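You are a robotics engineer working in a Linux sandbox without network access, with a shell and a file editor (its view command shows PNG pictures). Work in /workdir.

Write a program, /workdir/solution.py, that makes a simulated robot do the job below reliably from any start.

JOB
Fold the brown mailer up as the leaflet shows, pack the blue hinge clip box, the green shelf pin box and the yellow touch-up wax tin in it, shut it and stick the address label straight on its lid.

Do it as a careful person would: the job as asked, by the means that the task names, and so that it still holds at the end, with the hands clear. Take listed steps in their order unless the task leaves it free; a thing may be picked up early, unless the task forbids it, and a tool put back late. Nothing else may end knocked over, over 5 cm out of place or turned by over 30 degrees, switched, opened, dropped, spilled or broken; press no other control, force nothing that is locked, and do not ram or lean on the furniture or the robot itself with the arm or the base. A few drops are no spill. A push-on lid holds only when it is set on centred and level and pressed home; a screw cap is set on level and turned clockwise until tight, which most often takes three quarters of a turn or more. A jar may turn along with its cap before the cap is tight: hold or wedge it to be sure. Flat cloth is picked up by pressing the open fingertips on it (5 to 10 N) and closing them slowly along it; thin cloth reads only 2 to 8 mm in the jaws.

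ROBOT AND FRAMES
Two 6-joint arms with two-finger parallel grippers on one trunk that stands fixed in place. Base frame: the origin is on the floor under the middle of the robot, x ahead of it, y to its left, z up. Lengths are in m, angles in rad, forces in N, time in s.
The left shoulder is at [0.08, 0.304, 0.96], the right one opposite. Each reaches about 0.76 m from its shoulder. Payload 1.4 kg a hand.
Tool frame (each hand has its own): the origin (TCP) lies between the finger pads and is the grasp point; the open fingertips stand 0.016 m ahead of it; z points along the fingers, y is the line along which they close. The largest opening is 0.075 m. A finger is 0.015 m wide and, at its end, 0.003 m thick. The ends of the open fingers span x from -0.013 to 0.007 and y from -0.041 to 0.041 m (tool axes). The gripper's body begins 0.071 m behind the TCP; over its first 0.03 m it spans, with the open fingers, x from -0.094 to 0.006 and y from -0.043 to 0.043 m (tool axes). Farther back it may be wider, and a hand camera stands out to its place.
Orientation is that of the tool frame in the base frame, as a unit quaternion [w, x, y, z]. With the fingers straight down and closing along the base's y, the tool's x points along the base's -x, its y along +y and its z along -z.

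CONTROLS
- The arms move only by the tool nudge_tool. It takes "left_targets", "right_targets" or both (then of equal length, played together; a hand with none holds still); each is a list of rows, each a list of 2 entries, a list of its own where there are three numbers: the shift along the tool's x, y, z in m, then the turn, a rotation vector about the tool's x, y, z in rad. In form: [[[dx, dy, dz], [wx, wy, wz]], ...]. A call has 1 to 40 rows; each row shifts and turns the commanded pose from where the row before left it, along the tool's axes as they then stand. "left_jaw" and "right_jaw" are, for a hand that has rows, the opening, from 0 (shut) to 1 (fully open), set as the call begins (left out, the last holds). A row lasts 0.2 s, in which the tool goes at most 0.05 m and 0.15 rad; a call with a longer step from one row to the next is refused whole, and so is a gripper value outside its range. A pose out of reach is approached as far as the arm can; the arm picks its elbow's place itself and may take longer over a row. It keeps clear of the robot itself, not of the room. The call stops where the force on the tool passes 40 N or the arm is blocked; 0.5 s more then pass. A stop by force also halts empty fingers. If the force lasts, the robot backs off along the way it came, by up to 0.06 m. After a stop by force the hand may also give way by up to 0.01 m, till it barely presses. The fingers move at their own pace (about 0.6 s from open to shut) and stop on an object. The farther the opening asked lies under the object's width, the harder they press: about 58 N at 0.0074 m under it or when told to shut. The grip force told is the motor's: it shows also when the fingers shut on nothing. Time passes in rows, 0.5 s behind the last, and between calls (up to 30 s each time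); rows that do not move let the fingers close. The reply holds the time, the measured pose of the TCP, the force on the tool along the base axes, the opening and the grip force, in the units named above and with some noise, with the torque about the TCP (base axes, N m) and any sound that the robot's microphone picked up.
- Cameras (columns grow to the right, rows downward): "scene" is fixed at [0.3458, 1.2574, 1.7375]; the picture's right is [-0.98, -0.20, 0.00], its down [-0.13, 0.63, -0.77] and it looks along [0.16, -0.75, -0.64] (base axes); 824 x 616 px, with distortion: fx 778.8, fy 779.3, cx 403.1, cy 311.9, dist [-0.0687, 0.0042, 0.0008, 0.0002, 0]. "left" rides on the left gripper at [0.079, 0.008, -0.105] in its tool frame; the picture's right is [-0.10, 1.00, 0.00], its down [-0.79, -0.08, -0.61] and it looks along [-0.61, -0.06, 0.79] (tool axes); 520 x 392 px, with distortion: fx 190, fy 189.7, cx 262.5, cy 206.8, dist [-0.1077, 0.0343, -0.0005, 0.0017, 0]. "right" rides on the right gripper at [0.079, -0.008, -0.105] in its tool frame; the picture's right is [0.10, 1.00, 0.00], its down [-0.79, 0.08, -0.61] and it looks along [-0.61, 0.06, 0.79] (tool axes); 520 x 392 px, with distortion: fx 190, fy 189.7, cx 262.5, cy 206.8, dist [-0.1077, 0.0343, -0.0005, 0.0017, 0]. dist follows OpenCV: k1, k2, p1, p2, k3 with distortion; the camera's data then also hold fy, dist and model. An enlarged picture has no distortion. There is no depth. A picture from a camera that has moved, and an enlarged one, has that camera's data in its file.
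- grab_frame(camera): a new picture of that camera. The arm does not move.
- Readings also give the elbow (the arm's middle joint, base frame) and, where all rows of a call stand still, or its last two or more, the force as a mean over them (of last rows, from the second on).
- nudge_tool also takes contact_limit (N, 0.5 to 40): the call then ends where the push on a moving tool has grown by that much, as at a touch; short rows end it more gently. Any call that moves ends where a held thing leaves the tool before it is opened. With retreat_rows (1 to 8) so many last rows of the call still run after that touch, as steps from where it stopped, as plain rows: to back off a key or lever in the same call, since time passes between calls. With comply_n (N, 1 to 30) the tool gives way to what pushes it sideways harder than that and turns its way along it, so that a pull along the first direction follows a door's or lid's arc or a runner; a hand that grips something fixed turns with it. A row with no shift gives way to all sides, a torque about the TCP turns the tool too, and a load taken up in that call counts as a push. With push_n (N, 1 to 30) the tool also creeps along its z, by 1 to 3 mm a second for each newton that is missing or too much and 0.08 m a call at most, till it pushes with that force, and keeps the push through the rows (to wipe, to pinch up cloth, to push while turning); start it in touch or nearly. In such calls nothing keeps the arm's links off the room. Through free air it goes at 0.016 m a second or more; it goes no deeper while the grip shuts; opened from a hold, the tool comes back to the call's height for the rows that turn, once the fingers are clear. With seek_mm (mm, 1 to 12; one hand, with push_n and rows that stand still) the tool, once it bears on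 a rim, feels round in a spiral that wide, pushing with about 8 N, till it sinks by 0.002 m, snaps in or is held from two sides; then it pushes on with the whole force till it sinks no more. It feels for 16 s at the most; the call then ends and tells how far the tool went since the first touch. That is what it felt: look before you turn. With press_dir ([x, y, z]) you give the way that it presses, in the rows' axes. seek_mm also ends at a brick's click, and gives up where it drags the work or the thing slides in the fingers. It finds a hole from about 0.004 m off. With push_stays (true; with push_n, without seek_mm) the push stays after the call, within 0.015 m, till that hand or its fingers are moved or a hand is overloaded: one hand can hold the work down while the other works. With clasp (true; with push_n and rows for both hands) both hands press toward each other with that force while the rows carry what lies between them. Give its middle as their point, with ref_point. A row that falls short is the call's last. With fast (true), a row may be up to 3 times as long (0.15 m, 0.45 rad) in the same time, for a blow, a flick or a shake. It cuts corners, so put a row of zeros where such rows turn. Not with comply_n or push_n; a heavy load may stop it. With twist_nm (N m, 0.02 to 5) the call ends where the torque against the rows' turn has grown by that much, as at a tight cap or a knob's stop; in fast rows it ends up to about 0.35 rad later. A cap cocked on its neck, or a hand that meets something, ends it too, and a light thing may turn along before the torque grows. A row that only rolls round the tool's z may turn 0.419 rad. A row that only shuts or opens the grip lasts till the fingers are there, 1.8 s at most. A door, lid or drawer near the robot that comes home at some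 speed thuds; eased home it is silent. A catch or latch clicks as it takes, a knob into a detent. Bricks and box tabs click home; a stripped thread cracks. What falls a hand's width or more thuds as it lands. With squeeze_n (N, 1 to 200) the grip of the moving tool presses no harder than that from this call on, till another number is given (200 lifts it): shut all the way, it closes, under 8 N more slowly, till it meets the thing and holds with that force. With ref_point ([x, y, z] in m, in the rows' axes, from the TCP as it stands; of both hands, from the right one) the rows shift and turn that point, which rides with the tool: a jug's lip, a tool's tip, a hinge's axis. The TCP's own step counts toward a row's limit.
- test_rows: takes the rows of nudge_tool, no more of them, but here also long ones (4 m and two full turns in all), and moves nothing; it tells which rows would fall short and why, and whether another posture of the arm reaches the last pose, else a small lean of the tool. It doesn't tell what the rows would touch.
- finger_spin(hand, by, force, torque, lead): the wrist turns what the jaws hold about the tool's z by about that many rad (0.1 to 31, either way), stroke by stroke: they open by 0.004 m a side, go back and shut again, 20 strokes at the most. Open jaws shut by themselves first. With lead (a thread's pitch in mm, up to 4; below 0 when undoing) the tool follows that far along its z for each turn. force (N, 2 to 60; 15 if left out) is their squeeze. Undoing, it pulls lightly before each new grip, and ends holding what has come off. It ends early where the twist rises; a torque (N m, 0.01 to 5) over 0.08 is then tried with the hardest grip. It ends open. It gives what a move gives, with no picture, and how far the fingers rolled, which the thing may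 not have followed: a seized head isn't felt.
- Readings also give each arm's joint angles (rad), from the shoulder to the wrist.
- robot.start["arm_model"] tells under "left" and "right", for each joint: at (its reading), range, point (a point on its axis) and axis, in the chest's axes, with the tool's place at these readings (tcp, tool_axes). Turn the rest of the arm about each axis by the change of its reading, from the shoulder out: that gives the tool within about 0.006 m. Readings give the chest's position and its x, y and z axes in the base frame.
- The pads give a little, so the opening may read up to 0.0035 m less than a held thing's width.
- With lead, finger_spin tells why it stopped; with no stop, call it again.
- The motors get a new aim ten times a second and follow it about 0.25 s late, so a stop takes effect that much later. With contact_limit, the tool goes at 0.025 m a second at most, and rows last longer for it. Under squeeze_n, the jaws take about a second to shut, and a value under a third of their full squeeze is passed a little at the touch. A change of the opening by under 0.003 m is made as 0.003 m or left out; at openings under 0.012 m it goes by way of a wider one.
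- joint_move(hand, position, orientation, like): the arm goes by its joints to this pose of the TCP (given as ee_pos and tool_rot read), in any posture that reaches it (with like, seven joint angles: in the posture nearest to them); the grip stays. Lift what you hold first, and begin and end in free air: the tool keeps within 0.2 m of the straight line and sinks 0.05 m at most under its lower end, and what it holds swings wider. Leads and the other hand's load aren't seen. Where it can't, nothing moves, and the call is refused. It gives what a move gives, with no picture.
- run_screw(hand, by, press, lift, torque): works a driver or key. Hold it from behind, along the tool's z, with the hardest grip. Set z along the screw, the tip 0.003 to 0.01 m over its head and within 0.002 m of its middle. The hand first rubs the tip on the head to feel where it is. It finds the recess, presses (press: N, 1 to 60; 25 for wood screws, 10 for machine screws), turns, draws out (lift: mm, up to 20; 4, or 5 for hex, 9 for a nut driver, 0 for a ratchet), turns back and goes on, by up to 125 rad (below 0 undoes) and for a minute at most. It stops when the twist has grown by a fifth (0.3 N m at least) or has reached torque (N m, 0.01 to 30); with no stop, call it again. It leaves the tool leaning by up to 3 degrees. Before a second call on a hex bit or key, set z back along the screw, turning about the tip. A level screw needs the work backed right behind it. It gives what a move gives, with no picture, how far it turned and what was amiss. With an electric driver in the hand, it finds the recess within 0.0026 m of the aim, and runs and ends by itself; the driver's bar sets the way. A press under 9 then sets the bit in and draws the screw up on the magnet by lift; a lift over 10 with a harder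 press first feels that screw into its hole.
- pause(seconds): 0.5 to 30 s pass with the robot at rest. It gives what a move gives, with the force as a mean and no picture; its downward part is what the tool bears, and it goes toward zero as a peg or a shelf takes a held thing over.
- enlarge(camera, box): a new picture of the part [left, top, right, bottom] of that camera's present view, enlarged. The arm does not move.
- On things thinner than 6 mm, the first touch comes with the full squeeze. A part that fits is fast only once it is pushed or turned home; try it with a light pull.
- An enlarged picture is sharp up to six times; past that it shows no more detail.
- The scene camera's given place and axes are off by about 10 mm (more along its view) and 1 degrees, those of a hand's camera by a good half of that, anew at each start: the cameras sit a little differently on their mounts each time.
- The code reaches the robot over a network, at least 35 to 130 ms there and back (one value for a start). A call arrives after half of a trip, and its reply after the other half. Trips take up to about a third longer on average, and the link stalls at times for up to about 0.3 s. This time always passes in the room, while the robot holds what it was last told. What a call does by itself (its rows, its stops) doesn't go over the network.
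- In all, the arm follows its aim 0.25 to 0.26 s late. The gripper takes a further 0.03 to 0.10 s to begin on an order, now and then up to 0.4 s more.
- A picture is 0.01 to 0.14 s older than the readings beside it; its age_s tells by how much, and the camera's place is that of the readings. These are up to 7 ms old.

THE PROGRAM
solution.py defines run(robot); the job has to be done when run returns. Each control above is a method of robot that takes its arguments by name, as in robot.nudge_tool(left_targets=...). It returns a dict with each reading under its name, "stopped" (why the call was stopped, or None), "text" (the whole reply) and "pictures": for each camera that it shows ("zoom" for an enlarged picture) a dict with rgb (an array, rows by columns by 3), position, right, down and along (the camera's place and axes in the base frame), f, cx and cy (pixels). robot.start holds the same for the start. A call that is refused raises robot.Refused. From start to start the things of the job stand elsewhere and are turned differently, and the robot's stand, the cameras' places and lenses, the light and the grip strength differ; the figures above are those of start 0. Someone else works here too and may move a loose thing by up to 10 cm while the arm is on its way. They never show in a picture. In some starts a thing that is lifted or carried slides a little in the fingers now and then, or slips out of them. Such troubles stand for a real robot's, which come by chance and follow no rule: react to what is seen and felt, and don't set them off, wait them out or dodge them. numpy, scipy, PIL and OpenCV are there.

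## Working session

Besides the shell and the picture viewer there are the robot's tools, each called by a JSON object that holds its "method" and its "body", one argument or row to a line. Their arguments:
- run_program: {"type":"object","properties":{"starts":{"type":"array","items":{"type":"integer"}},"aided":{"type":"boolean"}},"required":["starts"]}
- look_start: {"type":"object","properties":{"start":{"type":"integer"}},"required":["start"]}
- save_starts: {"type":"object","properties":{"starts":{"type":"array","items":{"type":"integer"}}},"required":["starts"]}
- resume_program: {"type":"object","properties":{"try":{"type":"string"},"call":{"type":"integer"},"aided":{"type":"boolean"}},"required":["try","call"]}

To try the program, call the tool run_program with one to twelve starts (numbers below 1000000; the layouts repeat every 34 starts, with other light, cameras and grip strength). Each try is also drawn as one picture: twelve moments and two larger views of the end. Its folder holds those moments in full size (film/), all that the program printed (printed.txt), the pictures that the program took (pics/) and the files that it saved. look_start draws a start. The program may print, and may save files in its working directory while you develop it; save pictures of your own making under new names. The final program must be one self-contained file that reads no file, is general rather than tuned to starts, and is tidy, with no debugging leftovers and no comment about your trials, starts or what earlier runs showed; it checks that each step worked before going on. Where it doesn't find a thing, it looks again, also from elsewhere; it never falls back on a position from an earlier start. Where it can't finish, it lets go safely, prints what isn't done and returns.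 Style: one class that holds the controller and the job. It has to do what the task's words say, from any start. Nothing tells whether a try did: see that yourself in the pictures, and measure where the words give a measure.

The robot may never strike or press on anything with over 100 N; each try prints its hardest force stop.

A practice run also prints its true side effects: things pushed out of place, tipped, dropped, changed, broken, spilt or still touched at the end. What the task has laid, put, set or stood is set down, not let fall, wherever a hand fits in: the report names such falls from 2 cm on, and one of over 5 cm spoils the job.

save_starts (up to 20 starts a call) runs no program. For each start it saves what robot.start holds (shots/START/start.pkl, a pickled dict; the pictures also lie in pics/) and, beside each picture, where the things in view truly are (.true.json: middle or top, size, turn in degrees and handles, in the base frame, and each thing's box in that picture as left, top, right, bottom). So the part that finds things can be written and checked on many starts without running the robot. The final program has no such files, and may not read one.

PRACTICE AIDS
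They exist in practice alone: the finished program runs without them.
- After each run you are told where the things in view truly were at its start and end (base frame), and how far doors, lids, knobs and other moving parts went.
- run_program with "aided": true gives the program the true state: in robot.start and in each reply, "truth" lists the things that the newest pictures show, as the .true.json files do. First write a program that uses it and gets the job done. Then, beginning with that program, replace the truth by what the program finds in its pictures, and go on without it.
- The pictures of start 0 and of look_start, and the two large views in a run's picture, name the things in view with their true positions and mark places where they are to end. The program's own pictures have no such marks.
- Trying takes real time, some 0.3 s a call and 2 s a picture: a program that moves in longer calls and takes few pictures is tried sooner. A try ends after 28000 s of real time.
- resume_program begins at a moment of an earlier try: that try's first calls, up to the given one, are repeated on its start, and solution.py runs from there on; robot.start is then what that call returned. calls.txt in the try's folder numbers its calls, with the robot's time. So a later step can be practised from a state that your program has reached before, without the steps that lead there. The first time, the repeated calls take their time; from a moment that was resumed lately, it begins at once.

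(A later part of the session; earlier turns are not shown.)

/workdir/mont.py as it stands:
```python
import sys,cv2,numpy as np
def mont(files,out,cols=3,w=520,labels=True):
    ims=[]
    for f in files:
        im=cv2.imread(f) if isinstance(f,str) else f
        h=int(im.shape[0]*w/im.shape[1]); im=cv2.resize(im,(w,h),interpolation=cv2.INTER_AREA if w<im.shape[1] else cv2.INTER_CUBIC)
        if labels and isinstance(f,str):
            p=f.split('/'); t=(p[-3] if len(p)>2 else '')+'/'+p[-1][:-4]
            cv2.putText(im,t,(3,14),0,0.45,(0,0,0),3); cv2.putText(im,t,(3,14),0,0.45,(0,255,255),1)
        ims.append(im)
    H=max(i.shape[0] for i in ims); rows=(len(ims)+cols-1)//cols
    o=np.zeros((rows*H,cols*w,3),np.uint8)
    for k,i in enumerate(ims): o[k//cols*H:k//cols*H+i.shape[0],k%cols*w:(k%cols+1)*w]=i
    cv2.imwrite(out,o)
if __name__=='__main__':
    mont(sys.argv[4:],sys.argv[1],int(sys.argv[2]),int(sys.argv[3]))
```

```bash
cd /workdir; ls runs/005*/pics; cut -c1-1500 runs/005*/printed.txt
```

```text
000_left.json
000_left.png
000_right.json
000_right.png
000_scene.json
000_scene.png
007_left.json
007_left.png
008_zoom.json
008_zoom.png
010_zoom.json
010_zoom.png
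011_zoom.json
011_zoom.png
['Refused', 'start']
[{'name': 'brown mailer', 'centre': [0.454, 0.119, 0.741], 'size': [0.196, 0.111, 0.003], 'yaw': -80.0, 'tilt': 0, 'foot_top_z': [0.74, 0.743]}, {'name': 'blue hinge clip box', 'centre': [0.438, 0.566, 0.749], 'size': [0.09, 0.052, 0.018], 'yaw': -50.0, 'tilt': 0, 'foot_top_z': [0.74, 0.758]}, {'name': 'brown mailer inside', 'top': [0.458, 0.12, 0.743], 'size': [0.152, 0.084], 'yaw': -80.0}, {'name': 'green shelf pin box', 'centre': [0.557, 0.534, 0.748], 'size': [0.064, 0.044, 0.016], 'yaw': -115.0, 'tilt': 0, 'foot_top_z': [0.74, 0.756]}, {'name': 'yellow touch-up wax tin', 'centre': [0.669, 0.442, 0.748], 'size': [0.048, 0.048, 0.016], 'yaw': 1.0, 'tilt': 0, 'foot_top_z': [0.74, 0.756]}, {'name': 'address label', 'centre': [0.419, -0.206, 0.815], 'size': [0.06, 0.08, 0.0], 'yaw': -62.0, 'tilt': 0, 'foot_top_z': [0.815, 0.816]}, {'name': 'brown mailer right front ear', 'centre': [0.393, -0.013, 0.741], 'handles': [[0.4, -0.031, 0.741]], 'moves': 'turns', 'axis': [-0.98, -0.18, 0.0], 'pivot': [0.387, 0.011, 0.741], 'now': -0.0, 'shut_open': [90.0, 0.0]}, {'name': 'brown mailer front wall', 'centre': [0.371, 0.104, 0.741], 'moves': 'turns', 'axis': [-0.18, 0.98, 0.0], 'pivot': [0.399, 0.109, 0.741], 'now': 0.0, 'shut_open': [90.0, 0.0]}, {'name': 'brown mailer left front ear', 'centre': [0.35, 0.222, 0.741], 'handles': [[0.351, 0.241, 0.741]], 'moves': 'turns', 'axis': [0.98, 0.18, 0.0], 'pivot': [0.352, 0.197, 0.741], 'now': -0.0, 'shut_open': [90.0, 0.0]}, {'name': 'brown m
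fwd wall 1.22 {'stopped': None, 't': 1.8, 'left_ee_pos': [0.3761, 0.3547, 0.9531], 'left_tool_rot': [0.003, 0.007, 1.0, 0.004], 'left_force': [-6.2, -0.7, -1.9], 'left_moment': [-0.05, 0.0, -0.02], 'left_gripper_width': 0.075, 'left_grasp_force': 0.0, 'left_joint angles': [-0.147, 0.351, 0.0, 1.517, 1.267, 1.576, -0.161], 'left_elbow': [0.1701, 0.316, 1.2078], 'right_ee_pos': [0.2729, 0.0129, 0.9573], 'right_tool_rot': [0.002, -0.003, 1.0, 0.007], 'right_force': [-1.2, 0.4, 0.1], 'right_moment': [0.03, -0.02, 0.04], 'right_gripper_width': 0.075, 'right_grasp_force': 0.0, 'right_joint angles': [0.881, 0.513, 0.0, 1.267, 1.349, 1.564, 0.876], 'right_elbow': [0.1553, -0.1841, 1.19], "left joints allow a turn about the tool's z of": [1.92, -2.269], 'chest position': [-0.0002, -0.0001, 0.9599], 'chest axes': [[1.0, 0.0, 0.0], [0.0, 1.0, 0.0], [0.0, 0.0, 1.0]]} [] 16
   TEXT t: 1.8
left_ee_pos: [0.3761, 0.3547, 0.9531]
left_tool_rot: [0.003, 0.007, 1.0, 0.004]
left_force: [-6.2, -0.7, -1.9]
left_moment: [-0.05, 0.0, -0.02]
left_gripper_width: 0.075
left_grasp_force: 0.0
left_joint angles: [-0.147, 0.351, 0.0, 1.517, 1.267, 1.576, -0.161]
left_elbow: [0.1701, 0.316, 1.2078]
right_ee_pos: [0.2729, 0.0129, 0.9573]
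right_tool_rot: [0.002, -0.003, 1.0, 0.007]
right_force: [-1.2, 0.4, 0.1]
right_moment: [0.03, -0.02, 0.04]
right_gripper_width: 0.075
right_grasp_force: 0.0
right_joint angles: [0.881, 0.513, 0.0, 1.267, 1.349, 1.564, 0.876]
right_elbow: [0.1553, -0.1841, 1.19]
left joints allow a turn about the tool's z of: [1.92, -2.269]
chest position: [-0.0002, -0.0001, 0.9599]
chest axes: [[1.0, 0.0, 0.0], [0.0, 1.0, 0.0], [0.0, 0.0, 1.0]]
[{'name': 'brown mailer', 'centre': [0.454, 0.119, 0.741], 'size': [0.196, 0.111, 0.003], 'yaw': -80.0, 'tilt': 0, 'foot_top_z': [0.74, 0.743]}, {'name': 'blue hinge clip box', 'centre': [0.438, 0.566, 0.749], 'size': [0.09, 0.052, 0.018], 'yaw': -50.0, 'tilt': 0, 'foot_top_z': [0.74, 0.758]}, {'name': 'brown mailer inside', 'top': [0.458, 0.12, 0.743], 'size': [0.152, 0.084], 'yaw': -80.0}, {'name': 'green shelf pin box', 'centre': [0.557, 0.534, 0.748], 'size': [0.064, 0.044, 0.016], 'yaw': -115.0, 'tilt': 0, 'foot_top_z': [0.74, 0.756]}, {'name': 'yellow touch-up wax tin', 'centre': [0.669, 0.442, 0.748], 'size': [0.048, 0.048, 0.016], 'yaw': 1.0, 'tilt': 0, 'foot_top_z': [0.74, 0.756]}, {'name': 'address label', 'centre': [0.419, -0.206, 0.815], 'size': [0.06, 0.08, 0.0], 'yaw': -62.0, 'tilt': 0, 'foot_top_z': [0.815, 0.816]}, {'name': 'brown mailer left inner wall', 'centre': [0.419, 0.309, 0.741], 'handles': [[0.415, 0.33, 0.741]], 'moves': 'turns', 'axis': [0.98, 0.18, 0.0], 'pivot': [0.424, 0.281, 0.741], 'now': 0.0, 'shut_open': [90.0, 0.0]}, {'name': 'brown mailer left wall top', 'centre': [0.425, 0.278, 0.741], 'moves': 'turns', 'axis': [0.98, 0.18, 0.0], 'pivot': [0.426, 0.274, 0.741], 'now': 0.0, 'shut_open': [90.0, 0.0]}, {'name': 'brown mailer right front ear', 'centre': [0.393, -0.013, 0.741], 'handles': [[0.4, -0.031, 0.741]], 'moves':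 'turns', 'axis': [-0.98, -0.18, 0.0], 'pivot': [0.387, 0.011, 0.741], 'now': -0.0, 'shut_open': [90.0, 0.0]}, {'name': 'brown
zero wall 0.69 {'stopped': None, 't': 2.8, 'left_ee_pos': [0.3758, 0.3544, 0.9533], 'left_tool_rot': [0.002, 0.007, 1.0, 0.003], 'left_force': [-4.9, -0.5, -1.5], 'left_mean force': [-3.96, -0.13, -1.7], 'left_moment': [0.03, -0.04, -0.03], 'left_gripper_width': 0.075, 'left_grasp_force': 0.0, 'left_joint angles': [-0.145, 0.351, 0.0, 1.517, 1.269, 1.576, -0.161], 'left_elbow': [0.1701, 0.316, 1.2078], 'right_ee_pos': [0.2729, 0.0129, 0.9573], 'right_tool_rot': [0.002, -0.003, 1.0, 0.007], 'right_force': [-1.2, -0.5, -1.0], 'right_mean force': [0.2, 0.08, 0.16], 'right_moment': [0.03, 0.02, -0.01], 'right_gripper_width': 0.075, 'right_grasp_force': 0.0, 'right_joint angles': [0.881, 0.513, 0.0, 1.267, 1.349, 1.564, 0.876], 'right_elbow': [0.1553, -0.1841, 1.19], "left joints allow a turn about the tool's z of": [1.92, -2.269], 'chest position': [-0.0002, -0.0001, 0.9599], 'chest axes': [[1.0, 0.0, 0.0], [0.0, 1.0, 0.0], [0.0, 0.0, 1.0]]} [] 16
   TEXT t: 2.8
left_ee_pos: [0.3758, 0.3544, 0.9533]
left_tool_rot: [0.002, 0.007, 1.0, 0.003]
left_force: [-4.9, -0.5, -1.5]
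left_mean force: [-3.96, -0.13, -1.7]
left_moment: [0.03, -0.04, -0.03]
left_gripper_width: 0.075
left_grasp_force: 0.0
left_joint angles: [-0.145, 0.351, 0.0, 1.517, 1.269, 1.576, -0.161]
left_elbow: [0.1701, 0.316, 1.2078]
right_ee_pos: [0.2729, 0.0129, 0.9573]
right_tool_rot: [0.002, -0.003, 1.0, 0.007]
right_force: [-1.2, -0.5, -1.0]
right_mean force: [0.2, 0.08, 0.16]
right_moment: [0.03, 0.02, -0.01]
right_gripper_width: 0.075
right_grasp_force: 0.0
right_joint angles: [0.881, 0.513, 0.0, 1.267, 1.349, 1.564, 0.876]
right_elbow: [0.1553, -0.1841, 1.19]
left joints allow a turn about the tool's z of: [1.92, -2.269]
chest position: [-0.0002, -0.0001, 0.9599]
chest axes: [[1.0, 0.0, 0.0], [0.0, 1.0, 0.0], [0.0, 0.0, 1.0]]
zero wall 0.65 {'stopped': None, 't': 3.8, 'left_ee_pos': [0.3759, 0.3543, 0.9533], 'left_tool_rot': [0.002, 0.008, 1.0, 0.003], 'left_force': [-3.8, -0.2, -1.0], 'left_mean force': [-4.3, 0.03, -1.64], 'left_moment': [0.01, 0.0, -0.03], 'left_gripper_width': 0.075, 'left_grasp_force': 0.1, 'left_joint angles': [-0.145, 0.351, 0.0, 1.515, 1.269, 1.576, -0.161], 'left_elbow': [0.1701, 0.316, 1.2078], 'right_ee_pos': [0.2729, 0.0129, 0.9573], 'right_tool_rot': [0.002, -0.003, 1.0, 0.007], 'right_force': [-0.3, 0.3, -1.1], 'right_mean force': [-0.17, -0.27, -0.34], 'right_moment': [-0.01, -0.03, -0.01], 'right_gripper_width': 0.075, 'right_grasp_force': 0.1, 'right_joint angles': [0.881, 0.513, 0.0, 1.267, 1.349, 1.564, 0.876], 'right_elbow': [0.1553, -0.1841, 1.19], "left joints allow a turn about the tool's z of": [1.92, -2.269], 'chest position': [-0.0002, -0.0001, 0.9599], 'chest axes': [[1.0, 0.0, 0.0], [0.0, 1.0, 0.0], [0.0, 0.0, 1.0]]} [] 16
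   TEXT t: 3.8
left_ee_pos: [0.3759, 0.3543, 0.9533]
left_tool_rot: [0.002, 0.008, 1.0, 0.003]
left_force: [-3.8, -0.2, -1.0]
left_mean force: [-4.3, 0.03, -1.64]
left_moment: [0.01, 0.0, -0.03]
left_gripper_width: 0.075
left_grasp_force: 0.1
left_joint angles: [-0.145, 0.351, 0.0, 1.515, 1.269, 1.576, -0.161]
left_elbow: [0.1701, 0.316, 1.2078]
right_ee_pos: [0.2729, 0.0129, 0.9573]
right_tool_rot: [0.002, -0.003, 1.0, 0.007]
right_force: [-0.3, 0.3, -1.1]
right_mean force: [-0.17, -0.27, -0.34]
right_moment: [-0.01, -0.03, -0.01]
right_gripper_width: 0.075
right_grasp_force: 0.1
right_joint angles: [0.881, 0.513, 0.0, 1.267, 1.349, 1.564, 0.876]
right_elbow: [0.1553, -0.1841, 1.19]
left joints allow a turn about the tool's z of: [1.92, -2.269]
chest position: [-0.0002, -0.0001, 0.9599]
chest axes: [[1.0, 0.0, 0.0], [0.0, 1.0, 0.0], [0.0, 0.0, 1.0]]
pause wall 1.01 {'stopped': None, 't': 5.4, 'left_ee_pos': [0.376, 0.3543, 0.9534], 'left_tool_rot': [0.002, 0.008, 1.0, 0.003], 'left_force': [-3.7, -0.2, -1.3], 'left_mean force': [-3.96, -0.17, -1.64], 'left_moment': [-0.01, -0.06, -0.02], 'left_gripper_width': 0.075, 'left_grasp_force': 0.1, 'left_joint angles': [-0.145, 0.351, 0.0, 1.515, 1.269, 1.576, -0.161], 'left_elbow': [0.1701, 0.316, 1.2078], 'right_ee_pos': [0.2729, 0.0129, 0.9573], 'right_tool_rot': [0.002, -0.003, 1.0, 0.007], 'right_force': [-0.3, -0.9, -0.5], 'right_mean force': [-0.03, -0.03, 0.0], 'right_moment': [0.01, 0.02, -0.03], 'right_gripper_width': 0.075, 'right_grasp_force': 0.0, 'right_joint angles': [0.881, 0.513, 0.0, 1.267, 1.349, 1.564, 0.876], 'right_elbow': [0.1553, -0.1841, 1.19], 'chest position': [-0.0002, -0.0001, 0.9599], 'chest axes': [[1.0, 0.0, 0.0], [0.0, 1.0, 0.0], [0.0, 0.0, 1.0]]} [] 16
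   TEXT t: 5.4
left_ee_pos: [0.376, 0.3543, 0.9534]
left_tool_rot: [0.002, 0.008, 1.0, 0.003]
left_force: [-3.7, -0.2, -1.3]
left_mean force: [-3.96, -0.17, -1.64]
left_moment: [-0.01, -0.06, -0.02]
left_gripper_width: 0.075
left_grasp_force: 0.1
left_joint angles: [-0.145, 0.351, 0.0, 1.515, 1.269, 1.576, -0.161]
left_elbow: [0.1701, 0.316, 1.2078]
right_ee_pos: [0.2729, 0.0129, 0.9573]
right_tool_rot: [0.002, -0.003, 1.0, 0.007]
right_force: [-0.3, -0.9, -0.5]
right_mean force: [-0.03, -0.03, 0.0]
right_moment: [0.01, 0.02, -0.03]
right_gripper_width: 0.075
right_grasp_force: 0.0
right_joint angles: [0.881, 0.513, 0.0, 1.267, 1.349, 1.564, 0.876]
right_elbow: [0.1553, -0.1841, 1.19]
chest position: [-0.0002, -0.0001, 0.9599]
chest axes: [[1.0, 0.0, 0.0], [0.0, 1.0, 0.0], [0.0, 0.0, 1.0]]
test wall 0.55 {'stopped': None, 'left hand would fall short': 'row 1 (row 1: joint 4 at its end (1 is at the shoulder); short by 0.406 m and 0.0 rad; no clear posture reaches the last pose from here)'} [] 16
   TEXT left hand would fall short: row 1 (row 1: joint 4 at its end (1 is at the shoulder); short by 0.406 m and 0.0 rad; no clear posture reaches the last pose from here)
grab wall 0.45 {'stopped': None, 'taken': ''} ['left'] 16
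   TEXT taken
zoom wall 0.71 {'stopped': None, '3.38 times; it has an f, cx and cy of its own': ''} ['zoom'] 16
   TEXT 3.38 times; it has an f, cx and cy of its own
[{'name': 'brown mailer', 'centre': [0.454, 0.119, 0.741], 'size': [0.196, 0.111, 0.003], 'yaw': -80.0, 'tilt': 0, 'foot_top_z': [0.74, 0.743]}, {'name': 'blue hinge clip box', 'centre': [0.438, 0.566, 0.749], 'size': [0.09, 0.052, 0.018], 'yaw': -50.0, 'tilt': 0, 'foot_top_z': [0.74, 0.758]}, {'name': 'brown mailer inside', 'top': [0.458, 0.12, 0.743], 'size': [0.152, 0.084], 'yaw': -80.0}, {'name': 'green shelf pin box', 'centre': [0.557, 0.534, 0.748], 'size': [0.064, 0.044, 0.016], 'yaw': -115.0, 'tilt': 0, 'foot_top_z': [0.74, 0.756]}, {'name': 'yellow touch-up wax tin', 'centre': [0.669, 0.442, 0.748], 'size': [0.048, 0.048, 0.016], 'yaw': 1.0, 'tilt': 0, 'foot_top_z': [0.74, 0.756]}, {'name': 'address label', 'centre': [0.419, -0.206, 0.815], 'size': [0.06, 0.08, 0.0], 'yaw': -62.0, 'tilt': 0, 'foot_top_z': [0.815, 0.816]}, {'name': 'brown mailer left inner wall', 'centre': [0.419, 0.309, 0.741], 'handles': [[0.415, 0.33, 0.741]], 'moves': 'turns', 'axis': [0.98, 0.18, 0.0], 'pivot': [0.424, 0.281, 0.741], 'now': 0.0, 'shut_open': [90.0, 0.0]}, {'name': 'brown mailer left wall top', 'centre': [0.425, 0.278, 0.741], 'moves': 'turns', 'axis': [0.98, 0.18, 0.0], 'pivot': [0.426, 0.274, 0.741], 'now': 0.0, 'shut_open': [90.0, 0.0]}, {'name': 'brown mailer right front ear', 'centre': [0.393, -0.013, 0.741], 'handles': [[0.4, -0.031, 0.741]], 'moves': 'turns', 'axis': [-0.98, -0.18, 0.0], 'pivot': [0.387, 0.011, 0.741], 'now': -0.0, 'shut_open': [90.0, 0.0]}, {'name': 'brown
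turn wall 1.63 {'stopped': None, 't': 8.3, 'left_ee_pos': [0.3776, 0.355, 0.952], 'left_tool_rot': [-0.004, 0.682, 0.731, -0.001], 'left_force': [4.5, 0.8, 2.1], 'left_moment': [-0.04, 0.08, 0.06], 'left_gripper_width': 0.0, 'left_grasp_force': 39.2, 'left_joint angles': [-0.031, 0.197, 0.0, 1.721, 1.23, 1.576, -1.532], 'left_elbow': [0.1322, 0.302, 1.2192], 'right_ee_pos': [0.2729, 0.0129, 0.9573], 'right_tool_rot': [0.002, -0.003, 1.0, 0.007], 'right_force': [-0.3, 0.4, 0.1], 'right_moment': [-0.02, 0.0, 0.0], 'right_gripper_width': 0.075, 'right_grasp_force': 0.0, 'right_joint angles': [0.881, 0.513, 0.0, 1.267, 1.349, 1.564, 0.876], 'right_elbow': [0.1553, -0.1841, 1.19], "left joints allow a turn about the tool's z of": [0.349, -3.84], 'chest position': [-0.0002, -0.0001, 0.9599], 'chest axes': [[1.0, 0.0, 0.0], [0.0, 1.0, 0.0], [0.0, 0.0, 1.0]]} [] 16
   TEXT t: 8.3
left_ee_pos: [0.3776, 0.355, 0.952]
left_tool_rot: [-0.004, 0.682, 0.731, -0.001]
left_force: [4.5, 0.8, 2.1]
left_moment: [-0.04, 0.08, 0.06]
left_gripper_width: 0.0
left_grasp_force: 39.2
left_joint angles: [-0.031, 0.197, 0.0, 1.721, 1.23, 1.576, -1.532]
left_elbow: [0.1322, 0.302, 1.2192]
right_ee_pos: [0.2729, 0.0129, 0.9573]
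right_tool_rot: [0.002, -0.003, 1.0, 0.007]
right_force: [-0.3, 0.4, 0.1]
right_moment: [-0.02, 0.0, 0.0]
right_gripper_width: 0.075
right_grasp_force: 0.0
right_joint angles: [0.881, 0.513, 0.0, 1.267, 1.349, 1.564, 0.876]
right_elbow: [0.1553, -0.1841, 1.19]
left joints allow a turn about the tool's z of: [0.349, -3.84]
chest position: [-0.0002, -0.0001, 0.9599]
chest axes: [[1.0, 0.0, 0.0], [0.0, 1.0, 0.0], [0.0, 0.0, 1.0]]
zoom wall 0.67 {'stopped': None, '3.38 times; it has an f, cx and cy of its own': ''} ['zoom'] 16
   TEXT 3.38 times; it has an f, cx and cy of its own
zoom wall 0.36 {'stopped': None, '1.85 times; it has an f, cx and cy of its own': ''} ['zoom'] 16
   TEXT 1.85 times; it has an f, cx and cy of its own
```

```bash
cd /workdir; python3 mont.py v/a.png 2 824 runs/005*/pics/00[78]*.png runs/005*/pics/01*.png
```

```text
(no output)
```

View /workdir/v/a.png

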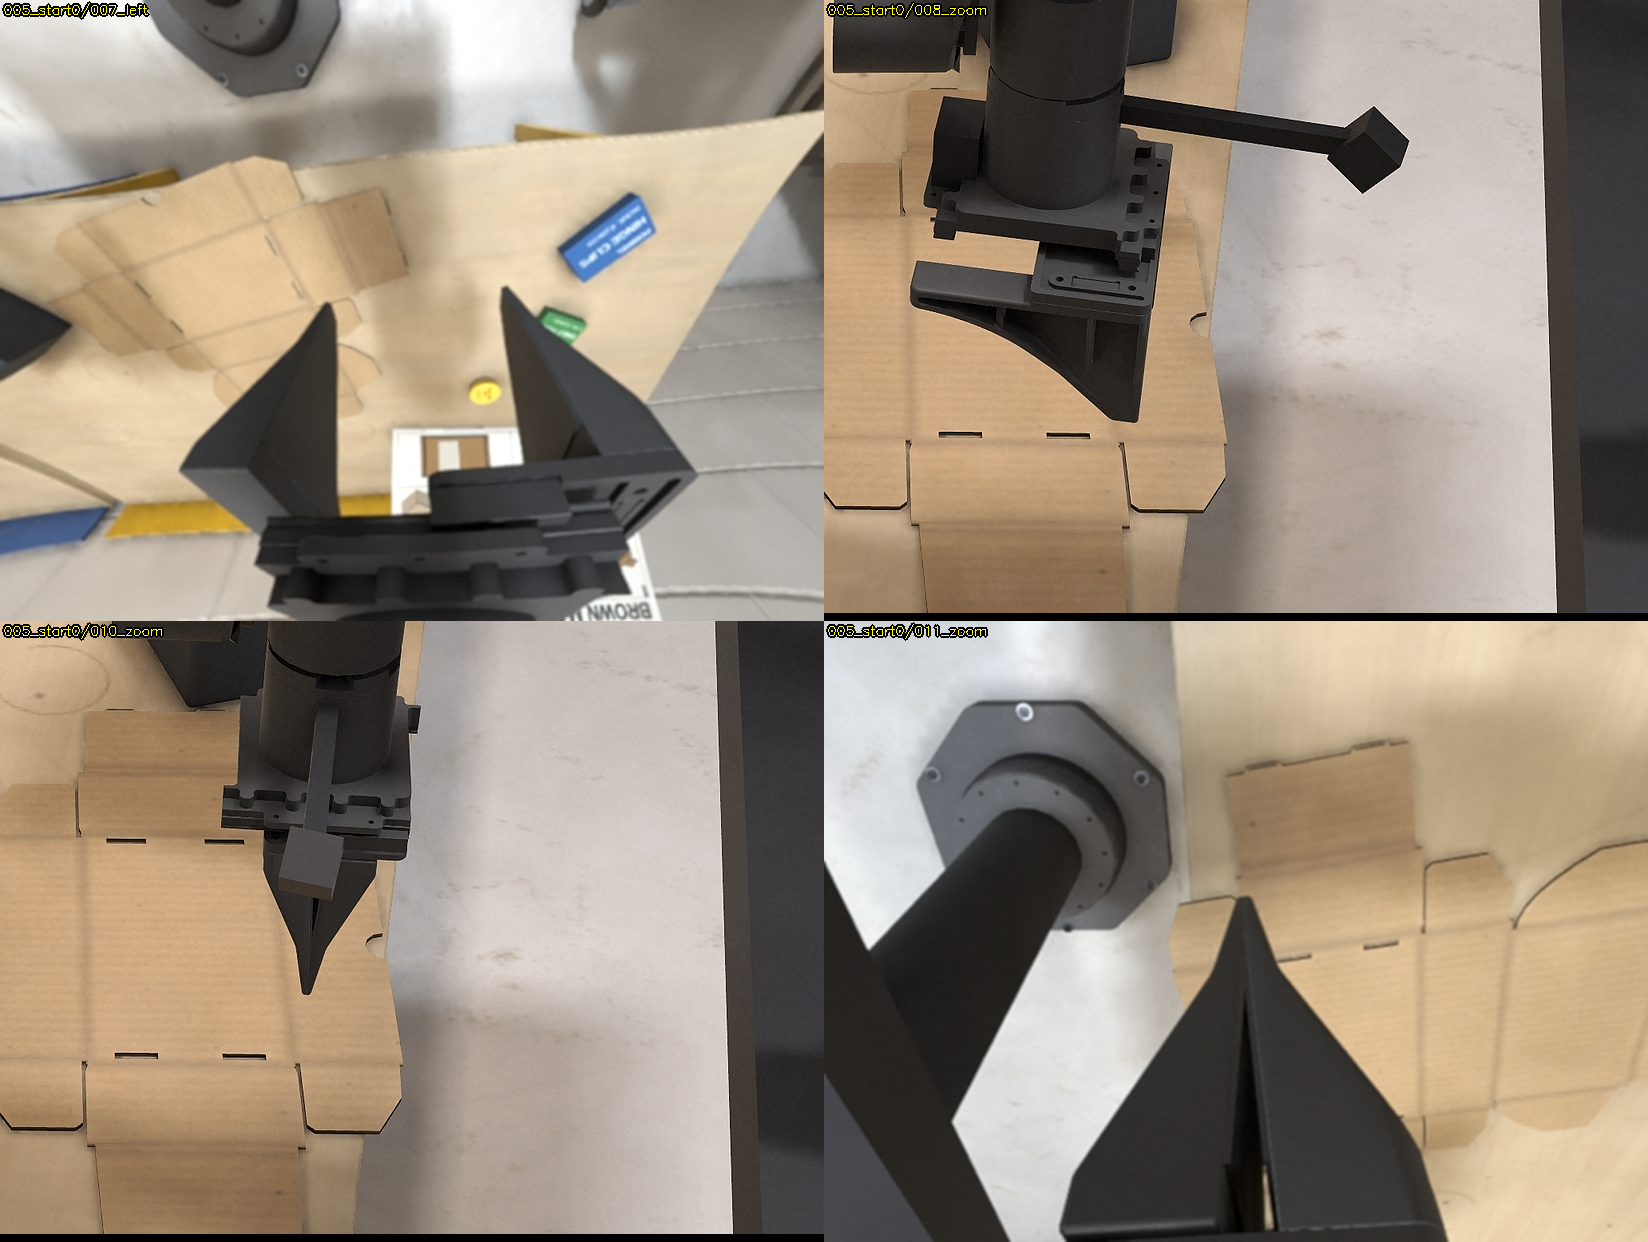

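```bash
cd /workdir
cat > lib.py <<'E'
import time
import numpy as np
import cv2
from scipy.spatial.transform import Rotation as Rot
np.set_printoptions(precision=4,suppress=True,linewidth=200)
HANDS=('left','right')
TABLE=0.74
def unit(v):
    v=np.asarray(v,float); return v/np.linalg.norm(v)
def rexp(w): return cv2.Rodrigues(np.asarray(w,float).reshape(3,1))[0]
def rlog(R): return Rot.from_matrix(R).as_rotvec()
def rz(a): return rexp([0,0,a])
def quat2R(q): return Rot.from_quat([q[1],q[2],q[3],q[0]]).as_matrix()
def R2quat(R):
    q=Rot.from_matrix(R).as_quat(); return [float(q[3]),float(q[0]),float(q[1]),float(q[2])]
def T(R=np.eye(3),p=(0,0,0)):
    M=np.eye(4); M[:3,:3]=R; M[:3,3]=p; return M
def inv(M): return T(M[:3,:3].T,-M[:3,:3].T@M[:3,3])
def ap(M,P): return np.asarray(P,float)@M[:3,:3].T+M[:3,3]
def axes(z,x):
    z=unit(z); x=np.asarray(x,float); x=unit(x-z*(x@z)); return np.column_stack([x,np.cross(z,x),z])
TIP=np.array([-0.001,0,0.016])
def at(p,R,pt=TIP): return T(R,np.asarray(p,float)-R@pt)
def between(A,B,s,pt=TIP):
    R=A[:3,:3]@rexp(s*rlog(A[:3,:3].T@B[:3,:3])); return at((1-s)*ap(A,pt)+s*ap(B,pt),R,pt)
class Kin:
    def __init__(s,m,chest=(0,0,0.96)):
        k=[0,1,3,4,5,6]
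        s.at=np.array(m['at'])[k]; s.rng=np.array(m['range'])[k]; s.pt=np.array(m['point'])[k]+chest
        s.ax=np.array([unit(m['axis'][i]) for i in k])
        U,_,V=np.linalg.svd(np.array(m['tool_axes']).T); s.M=T(U@V,np.array(m['tcp'])+chest)
    def chain(s,q):
        G=np.eye(4); out=[]
        for i in range(6):
            R=rexp(s.ax[i]*(q[i]-s.at[i])); G=G@T(R,s.pt[i]-R@s.pt[i]); out.append(G)
        return out
    def fk(s,q):
        C=s.chain(q); M=C[-1]@s.M
        P=np.array([ap(C[i],s.pt[i]) for i in range(6)]); A=np.array([C[i][:3,:3]@s.ax[i] for i in range(6)])
        return M,np.vstack([np.cross(A,M[:3,3]-P).T,A.T]),P
    def ik(s,M,q=None):
        q=np.array(s.at if q is None else q,float)
        for it in range(60):
            F,J,_=s.fk(q); e=np.r_[M[:3,3]-F[:3,3],0.2*rlog(M[:3,:3]@F[:3,:3].T)]; J[3:]*=0.2
            if np.abs(e).max()<1e-4: break
            d=np.linalg.solve(J.T@J+1e-4*np.eye(6),J.T@e); q=np.clip(q+d*min(1,0.5/np.abs(d).max()),s.rng[:,0],s.rng[:,1])
        return q,np.linalg.norm(e)
    def margin(s,q): return np.minimum(q-s.rng[:,0],s.rng[:,1]-q).min()
class Dev:
    def __init__(s,robot):
        s.robot=robot; s.r=robot.start; s.truth={}; s.n=0
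        s.take(robot.start,0); s.cmd={h:s.pose(h) for h in HANDS}
    def take(s,r,n=1):
        s.n+=n
        if 'left_ee_pos' in r: s.r=r
        for t in r.get('truth',[]): s.truth[t['name'].replace('brown mailer ','')]=dict(t,n=s.n)
        return r
    def pose(s,h): return T(quat2R(s.r[h+'_tool_rot']),s.r[h+'_ee_pos'])
    def q(s,h): return np.array(s.r[h+'_joint angles'])[[0,1,3,4,5,6]]
    def box(s):
        m=s.truth['brown mailer']; a=np.radians(m['yaw'])
        w=s.truth.get('front wall')
        return T(rz(a),[m['centre'][0],m['centre'][1],TABLE])
    def angles(s):
        sh=lambda k:''.join(w[0] for w in k.split()) if ' ' in k else k
        m=s.truth['brown mailer']
        return ' '.join(f"{sh(k)}={t['now']:.0f}" for k,t in sorted(s.truth.items()) if 'now' in t and t['n']==s.n and abs(t['now'])>0.6)+f" box={m['centre']} {m['yaw']} t{m['tilt']}"
    def move(s,left=None,right=None,v=0.2,w=0.6,jaw={},hold=0,**kw):
        paths={h:([p] if isinstance(p,np.ndarray) else list(p)) for h,p in (('left',left),('right',right)) if p is not None}
        for h in jaw: paths.setdefault(h,[s.cmd[h]])
        N=max(len(p) for p in paths.values())
        for h in paths: paths[h]=[s.cmd[h]]+paths[h]+[paths[h][-1]]*(N-len(paths[h]))
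        seq={h:[s.cmd[h]] for h in paths}
        for i in range(N):
            n=1
            for h,p in paths.items():
                ang=np.linalg.norm(rlog(p[i][:3,:3].T@p[i+1][:3,:3]))
                n=max(n,np.ceil((np.linalg.norm(ap(p[i],TIP)-ap(p[i+1],TIP))+0.016*ang)/(v*0.2)-1e-6),np.ceil(ang/(w*0.2)-1e-6))
            for h,p in paths.items(): seq[h]+=[between(p[i],p[i+1],(k+1)/n) for k in range(int(n))]
        for h in seq: seq[h]+=[seq[h][-1]]*hold
        L=len(next(iter(seq.values())))-1
        for a in range(0,L,40):
            args=dict(kw)
            for h,q in seq.items():
                D=[inv(q[i])@q[i+1] for i in range(a,min(L,a+40))]
                args[h+'_targets']=[[d[:3,3].tolist(),rlog(d[:3,:3]).tolist()] for d in D]
                if h in jaw and a==0: args[h+'_jaw']=float(jaw[h])
            r=s.take(s.robot.nudge_tool(**args))
            for h in seq: s.cmd[h]=seq[h][min(L,a+40)]
            extra=[l for l in r['text'].split('\n') if not l.startswith(('t:','left_','right_','chest','left joints','right joints'))]
            if extra: print('   !!',s.n,' | '.join(extra)[:400])
            if r['stopped']:
                for h in seq: s.cmd[h]=s.pose(h)
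                return r
        return r
    def jmove(s,h,M):
        r=s.take(s.robot.joint_move(hand=h,position=M[:3,3].tolist(),orientation=R2quat(M[:3,:3]))); s.cmd[h]=M; return r
    def grab(s,c): return s.take(s.robot.grab_frame(camera=c))['pictures'][c]
    def zoom(s,c,box): return s.take(s.robot.enlarge(camera=c,box=[int(b) for b in box]))['pictures']['zoom']
    def zoom_at(s,p,half):
        c=s.scene; d=np.asarray(p)-c['position']; z=d@c['along']; u=c['cx']+c['f']*(d@c['right'])/z; v=c['cy']+c['f']*(d@c['down'])/z; k=half*c['f']/z
        u=np.clip(u,k*1.33,823-k*1.33); v=np.clip(v,k,615-k)
        return s.zoom('scene',[u-k*1.33,v-k,u+k*1.33,v+k])
    def log(s,tag,h,B=None):
        B=np.eye(4) if B is None else B
        M=s.pose(h); tip=ap(inv(B)@M,TIP); c=ap(inv(B)@s.cmd[h],TIP)
        print(f"{s.n:3d} {tag} {h[0]} tip{np.round(tip*1e3,1)} lag{np.round((c-tip)*1e3,1)} F{np.round(B[:3,:3].T@s.r[h+'_force'],0)} w{s.r[h+'_gripper_width']*1e3:.1f}",s.angles())
E
cat > mk <<'E'
#!/bin/bash
cat lib.py "$@" > solution.py; python3 -m py_compile solution.py
E
chmod +x mk
cat > exp1.py <<'E'
def run(robot):
    d=Dev(robot); d.scene=d.grab('scene'); B=d.box()
    home=lambda sg: at([0.25,sg*0.42,0.97],axes([0,0,-1],[-1,0,0]))
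    d.move(left=home(1),right=home(-1))
    d.zoom_at(ap(B,[0,0.08,0]),0.23)
    for x,y in ((-0.12,-0.03),(0.12,-0.03),(-0.08,0.18),(0.08,0.18)):
        d.zoom_at(ap(B,[x,y,0]),0.11)
    c=d.scene['position']; p=np.array([0.42,0.12,0.95]); v=unit(p-c)
    z=unit(np.cross(v,[0,1,0])); z*=np.sign(z[0])
    R=axes(z,np.cross(v,z)); 
    for name,RR in (('y',axes(z,np.cross(v,z))),('x',axes(z,v))):
        for jaw in (1,0):
            d.move(left=at(p+0.1*z,RR),jaw={'left':jaw},hold=3); d.log(name,'left'); print(d.q('left'))
            d.zoom_at(p+0.02*z,0.11); d.zoom_at(p-0.08*z,0.2); print(d.n,d.pose('left').tolist())
E
./mk exp1.py
```

```text
(no output)
```

{"method": "run_program", "body": {
  "starts": [24],
  "aided": true
}}

```text
start 24: the program ran to its end; ended at 17 s after 19 calls; force stops 0; side effects: none; picture: runs/006_start24/film.png
truly, at the start (base frame, m): brown mailer middle [0.443, 0.005, 0.741], turned -82.0 degrees; blue hinge clip box middle [0.383, 0.284, 0.749], turned -169.0 degrees; brown mailer inside top [0.447, 0.006, 0.743], turned -82.0 degrees; green shelf pin box middle [0.466, 0.402, 0.748], turned -51.0 degrees; yellow touch-up wax tin middle [0.595, 0.241, 0.748], turned -149.0 degrees; address label middle [0.505, -0.356, 0.815], turned -82.0 degrees; brown mailer right front ear middle [0.377, -0.125, 0.741], turned to -0.0 degrees (shut 90.0, open 0.0); brown mailer front wall middle [0.359, -0.007, 0.741], turned to 0.0 degrees (shut 90.0, open 0.0); brown mailer right outer wall middle [0.461, -0.122, 0.741], turned to -0.0 degrees (shut 90.0, open 0.0); brown mailer right wall top middle [0.465, -0.154, 0.741], turned to 0.0 degrees (shut 90.0, open 0.0); brown mailer left inner wall middle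 [0.416, 0.196, 0.741], turned to 0.0 degrees (shut 90.0, open 0.0); brown mailer right inner wall middle [0.47, -0.186, 0.741], turned to 0.0 degrees (shut 90.0, open 0.0); brown mailer left wall top middle [0.42, 0.164, 0.741], turned to 0.0 degrees (shut 90.0, open 0.0); brown mailer left front ear middle [0.343, 0.111, 0.741], turned to -0.0 degrees (shut 90.0, open 0.0); brown mailer left outer wall middle [0.425, 0.132, 0.741], turned to -0.0 degrees (shut 90.0, open 0.0); brown mailer right back ear middle [0.542, -0.101, 0.741], turned to 0.0 degrees (shut 90.0, open 0.0)
truly, at the end (base frame, m): brown mailer middle [0.443, 0.005, 0.741], turned -82.0 degrees; blue hinge clip box middle [0.383, 0.284, 0.749], turned -169.0 degrees; brown mailer inside top [0.447, 0.006, 0.743], turned -82.0 degrees; green shelf pin box middle [0.466, 0.402, 0.748], turned -51.0 degrees; yellow touch-up wax tin middle [0.595, 0.241, 0.748], turned -149.0 degrees; address label middle [0.505, -0.356, 0.815], turned -82.0 degrees; brown mailer left back ear middle [0.509, 0.135, 0.741], turned to 0.0 degrees (shut 90.0, open 0.0); brown mailer left outer wall middle [0.425, 0.132, 0.741], turned to -0.0 degrees (shut 90.0, open 0.0); brown mailer left wall top middle [0.42, 0.164, 0.741], turned to 0.0 degrees (shut 90.0, open 0.0); brown mailer left lid wing middle [0.595, 0.136, 0.741], turned to 0.0 degrees (shut 90.0, open 0.0); brown mailer left inner wall middle [0.416, 0.196, 0.741], turned to 0.0 degrees (shut 90.0, open 0.0); brown mailer back wall middle [0.527, 0.017, 0.741], turned to -0.0 degrees (shut 90.0, open 0.0); brown mailer lid middle [0.61, 0.029, 0.741], turned to -0.0 degrees (shut 90.0, open 0.0); brown mailer left front ear middle [0.343, 0.111, 0.741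], turned to -0.0 degrees (shut 90.0, open 0.0); brown mailer front wall middle [0.359, -0.007, 0.741], turned to 0.0 degrees (shut 90.0, open 0.0); brown mailer tuck flap middle [0.689, 0.04, 0.741], turned to -0.0 degrees (shut 90.0, open 0.0)
truly, parts that move: brown mailer right front ear turns from 90 (shut) to 0 (open) degrees: -0 at the start, -0 to -0 on the way, -0 at the end; brown mailer front wall turns from 90 (shut) to 0 (open) degrees: 0 at the start, 0 to 0 on the way, 0 at the end; brown mailer right outer wall turns from 90 (shut) to 0 (open) degrees: -0 at the start, -0 to -0 on the way, -0 at the end; brown mailer right wall top turns from 90 (shut) to 0 (open) degrees: 0 at the start, 0 to 0 on the way, 0 at the end; brown mailer left inner wall turns from 90 (shut) to 0 (open) degrees: 0 at the start, 0 to 0 on the way, 0 at the end; brown mailer right inner wall turns from 90 (shut) to 0 (open) degrees: 0 at the start, 0 to 0 on the way, 0 at the end; brown mailer left wall top turns from 90 (shut) to 0 (open) degrees: 0 at the start, 0 to 0 on the way, 0 at the end; brown mailer left front ear turns from 90 (shut) to 0 (open) degrees: -0 at the start, -0 to -0 on the way, -0 at the end
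   !! 8 left hand out of reach, approached as far as the arm can: row 19 (row 19: joint 4 at its end (1 is at the shoulder); short by 0.018 m and 0.105 rad)
  8 y l tip[505.2 136.2 963.4] lag[ 14.1 -16.2  -1.9] F[-2.  1.  2.] w75.1  box=[0.443, 0.005, 0.741] -82.0 t0
[ 0.387  0.447  2.613 -1.518  1.892  1.501]
10 [[-0.06505385159915067, 0.03187902687180805, 0.9973724099040551, 0.4892], [-0.9961406020660779, 0.05694311687376774, -0.06679358020148862, 0.1363], [-0.05892280804194544, -0.997868332540124, 0.028051623946664273, 0.9629], [0.0, 0.0, 0.0, 1.0]]
 11 y l tip[505.4 136.2 961.5] lag[ 13.9 -16.2  -0. ] F[-2.  2.  0.] w0.0  box=[0.443, 0.005, 0.741] -82.0 t0
[ 0.387  0.454  2.613 -1.524  1.892  1.508]
13 [[-0.06523278279339345, 0.027756333075996897, 0.9974839698076378, 0.4894], [-0.9963639563674764, 0.05308863706364478, -0.06663679964159558, 0.1363], [-0.05480465765589193, -0.9982039784477414, 0.0241922903074836, 0.9611], [0.0, 0.0, 0.0, 1.0]]
 14 x l tip[505.  136.1 962.5] lag[ 14.3 -16.1  -1. ] F[-1.  1. -1.] w74.8  box=[0.443, 0.005, 0.741] -82.0 t0
[ 0.529  0.304  2.536 -1.309  2.032 -0.058]
16 [[0.036569818425796874, 0.06716815637039576, 0.9970712548008323, 0.4891], [0.03553490846296371, 0.9970202592374462, -0.0684680432802346, 0.1372], [-0.9986991131771534, 0.03793469968112773, 0.03407403555890631, 0.961], [0.0, 0.0, 0.0, 1.0]]
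 17 x l tip[505.2 136.5 962.7] lag[ 14.1 -16.5  -1.2] F[-1.  1. -2.] w0.0  box=[0.443, 0.005, 0.741] -82.0 t0
[ 0.529  0.304  2.536 -1.309  2.032 -0.061]
19 [[0.0395810651526467, 0.06699718370688958, 0.9969677610919659, 0.4893], [0.04108368799431343, 0.9967968040021955, -0.06861677718892559, 0.1376], [-0.9983714087763972, 0.04367503756557105, 0.036701787851249335, 0.9611], [0.0, 0.0, 0.0, 1.0]]
```

```bash
cd /workdir; cat > dv.py <<'E'
import json,glob,pickle,numpy as np,cv2
from lib import *
def load(path):
    c=json.load(open(path[:-4]+'.json'))
    c={k:(np.array(v) if isinstance(v,list) else v) for k,v in c.items()}
    c['rgb']=cv2.imread(path)[:,:,::-1].copy(); return c
def proj(c,P):
    d=np.asarray(P,float)-c['position']; z=d@c['along']; x=d@c['right']/z; y=d@c['down']/z
    if 'dist' in c:
        k1,k2,p1,p2,k3=c['dist']; r2=x*x+y*y; g=1+k1*r2+k2*r2*r2
        x,y=x*g+2*p1*x*y+p2*(r2+2*x*x),y*g+p1*(r2+2*y*y)+2*p2*x*y
    return np.stack([c['cx']+c['f']*x,c['cy']+c.get('fy',c['f'])*y],-1)
def rect(c,O,U,V,ur,vr,res,grid=0.01):
    us=np.arange(ur[0],ur[1],res); vs=np.arange(vr[1],vr[0],-res)
    P=np.asarray(O)+us[None,:,None]*np.asarray(U)+vs[:,None,None]*np.asarray(V)
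    uv=proj(c,P).astype(np.float32); im=cv2.remap(c['rgb'],uv[...,0],uv[...,1],cv2.INTER_CUBIC)[:,:,::-1].copy()
    if grid:
        ov=im.copy()
        for g in np.arange(np.ceil(ur[0]/grid),ur[1]/grid):
            x=int(round((g*grid-ur[0])/res)); cv2.line(ov,(x,0),(x,im.shape[0]),(255,255,0) if g%5 else (0,0,255),1); cv2.putText(im,f'{g*grid*100:.0f}',(x+1,10),0,0.35,(0,255,0),1)
        for g in np.arange(np.ceil(vr[0]/grid),vr[1]/grid):
            y=int(round((vr[1]-g*grid)/res)); cv2.line(ov,(0,y),(im.shape[1],y),(255,255,0) if g%5 else (0,0,255),1); cv2.putText(im,f'{g*grid*100:.0f}',(0,y-1),0,0.35,(0,255,0),1)
        im=cv2.addWeighted(im,0.75,ov,0.25,0)
    return im
E
python3 - <<'E'
from dv import *
from mont import mont
import re
txt=open('runs/006_start24/printed.txt').read()
ims=[]
for n,name in ((10,'y'),(13,'y'),(16,'x'),(19,'x')):
    M=np.array(eval(re.search(rf'^{n} (\[\[.*)$',txt,re.M).group(1)))
    c=load(f'runs/006_start24/pics/{n:03d}_zoom.png'); c['rgb']=(255*(c['rgb']/255.)**0.6).astype(np.uint8)
    ims.append(rect(c,M[:3,3],M[:3,2],M[:3,0] if name=='y' else M[:3,1],(-0.30,0.04),(-0.14,0.11),0.00035))
mont(ims,'v/a.png',2,970)
c=load('runs/006_start24/pics/003_zoom.png'); R=rz(np.radians(-82))
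cv2.imwrite('v/b.png',rect(c,[0.443,0.005,0.743],R[:,0],R[:,1],(-0.24,0.24),(-0.13,0.29),0.0004))
E
```

```text
Traceback (most recent call last):
  File "<stdin>", line 8, in <module>
  File "/workdir/dv.py", line 4, in load
    c=json.load(open(path[:-4]+'.json'))
                ~~~~^^^^^^^^^^^^^^^^^^^
FileNotFoundError: [Errno 2] No such file or directory: 'runs/006_start24/pics/016_zoom.json'
```

View /workdir/v/a.png

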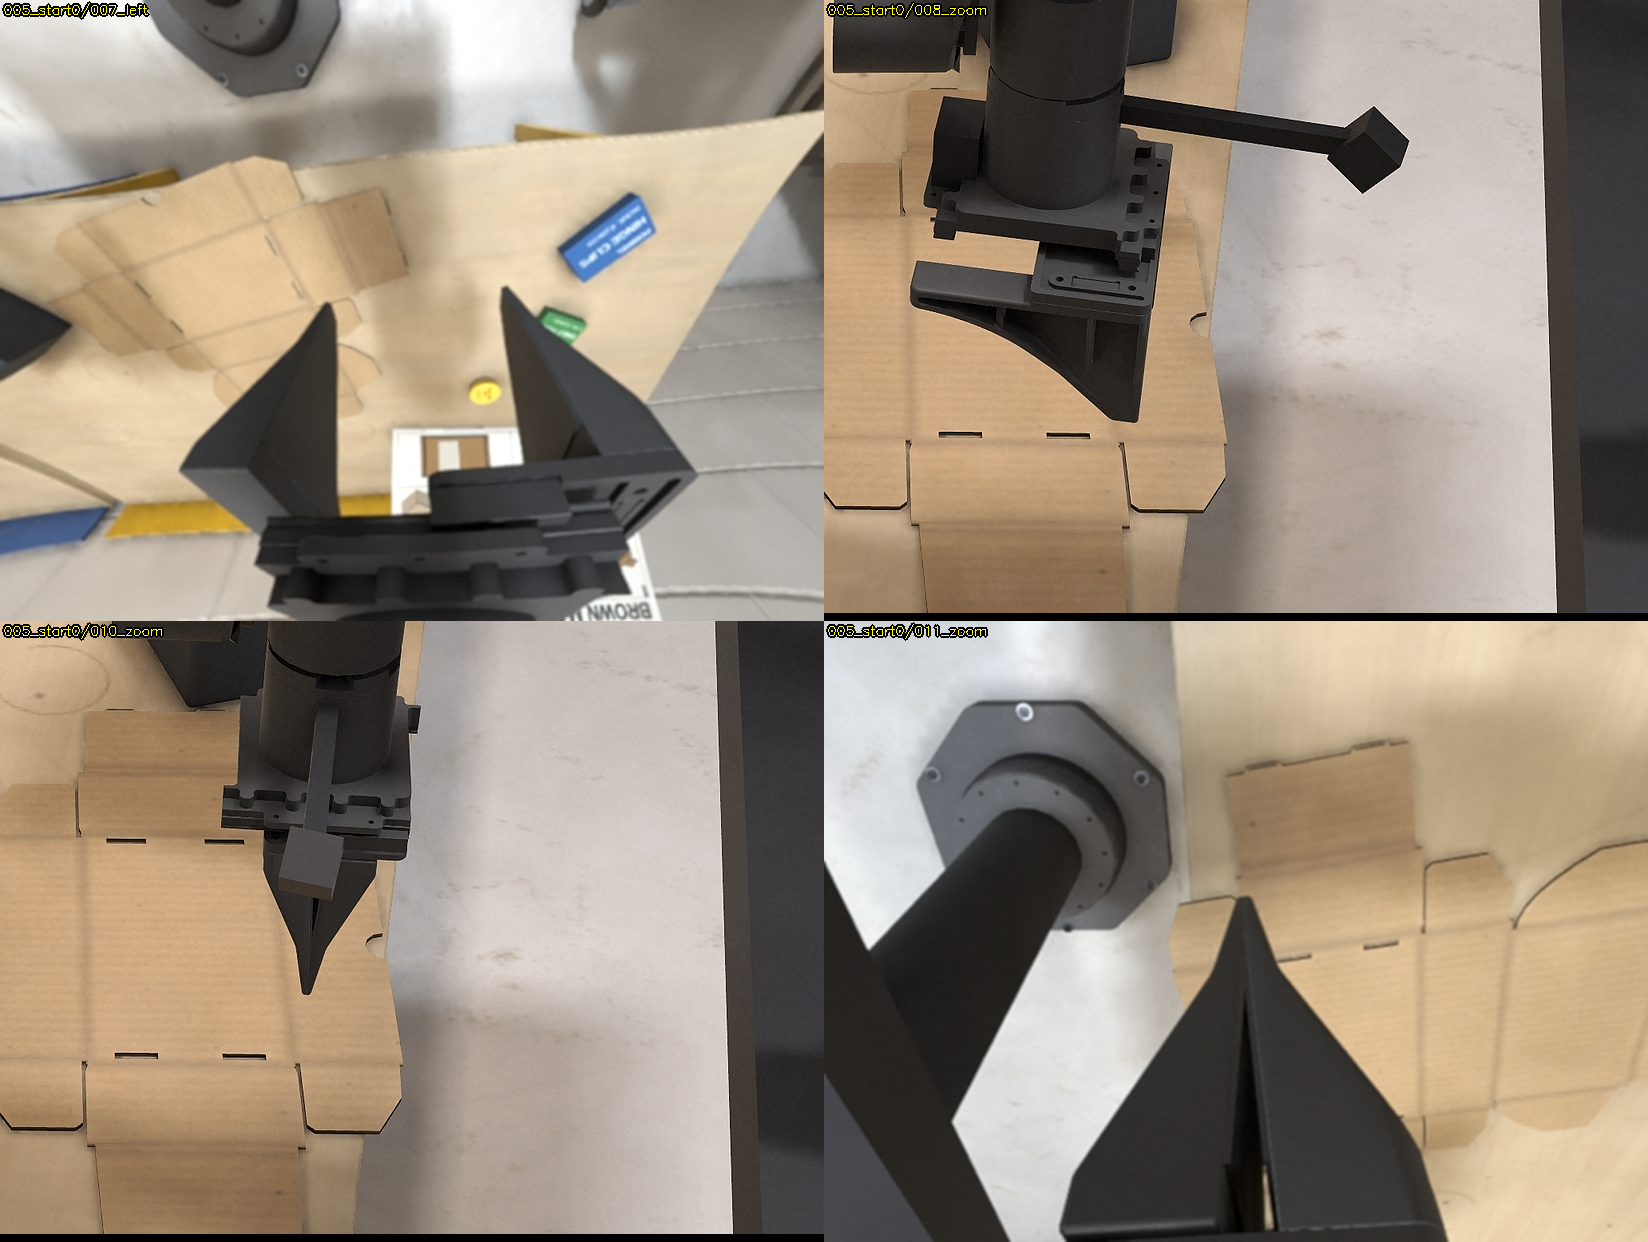

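View /workdir/v/b.png

```text
The path /workdir/v/b.png does not exist. Please provide a valid path.
```

```bash
cd /workdir; ls runs/006_start24/pics | tr '\n' ' '; cat runs/006_start24/calls.txt | tr '\n' ';'
```

```text
000_left.json 000_left.png 000_right.json 000_right.png 000_scene.json 000_scene.png 001_scene.json 001_scene.png 003_zoom.json 003_zoom.png 004_zoom.json 004_zoom.png 005_zoom.json 005_zoom.png 006_zoom.json 006_zoom.png 007_zoom.json 007_zoom.png 010_zoom.json 010_zoom.png 011_zoom.json 011_zoom.png 013_zoom.json 013_zoom.png 014_zoom.json 014_zoom.png 017_zoom.json 017_zoom.png 018_zoom.json 018_zoom.png 020_zoom.json 020_zoom.png 021_zoom.json 021_zoom.png 1 0.1 s grab_frame;2 2.6 s nudge_tool;3 2.7 s enlarge;4 2.9 s enlarge;5 3.0 s enlarge;6 3.2 s enlarge;7 3.3 s enlarge;8 7.8 s nudge_tool;9 7.9 s enlarge;10 8.1 s enlarge;11 10.1 s nudge_tool;12 10.2 s enlarge;13 10.4 s enlarge;14 14.5 s nudge_tool;15 14.6 s enlarge;16 14.8 s enlarge;17 16.6 s nudge_tool;18 16.8 s enlarge;19 16.9 s enlarge;
```

```bash
cd /workdir; python3 - <<'E'
from dv import *
from mont import mont
import re
txt=open('runs/006_start24/printed.txt').read()
ims=[]
for n,k,name in ((10,11,'y'),(13,14,'y'),(16,18,'x'),(19,21,'x')):
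    M=np.array(eval(re.search(rf'^{n} (\[\[.*)$',txt,re.M).group(1)))
    c=load(f'runs/006_start24/pics/{k:03d}_zoom.png'); c['rgb']=(255*(c['rgb']/255.)**0.6).astype(np.uint8)
    ims.append(rect(c,M[:3,3],M[:3,2],M[:3,0] if name=='y' else M[:3,1],(-0.30,0.04),(-0.14,0.11),0.00035))
mont(ims,'v/a.png',2,970)
c=load('runs/006_start24/pics/003_zoom.png'); R=rz(np.radians(-82))
cv2.imwrite('v/b.png',rect(c,[0.443,0.005,0.743],R[:,0],R[:,1],(-0.24,0.24),(-0.13,0.29),0.0004))
E
```

```text
(no output)
```

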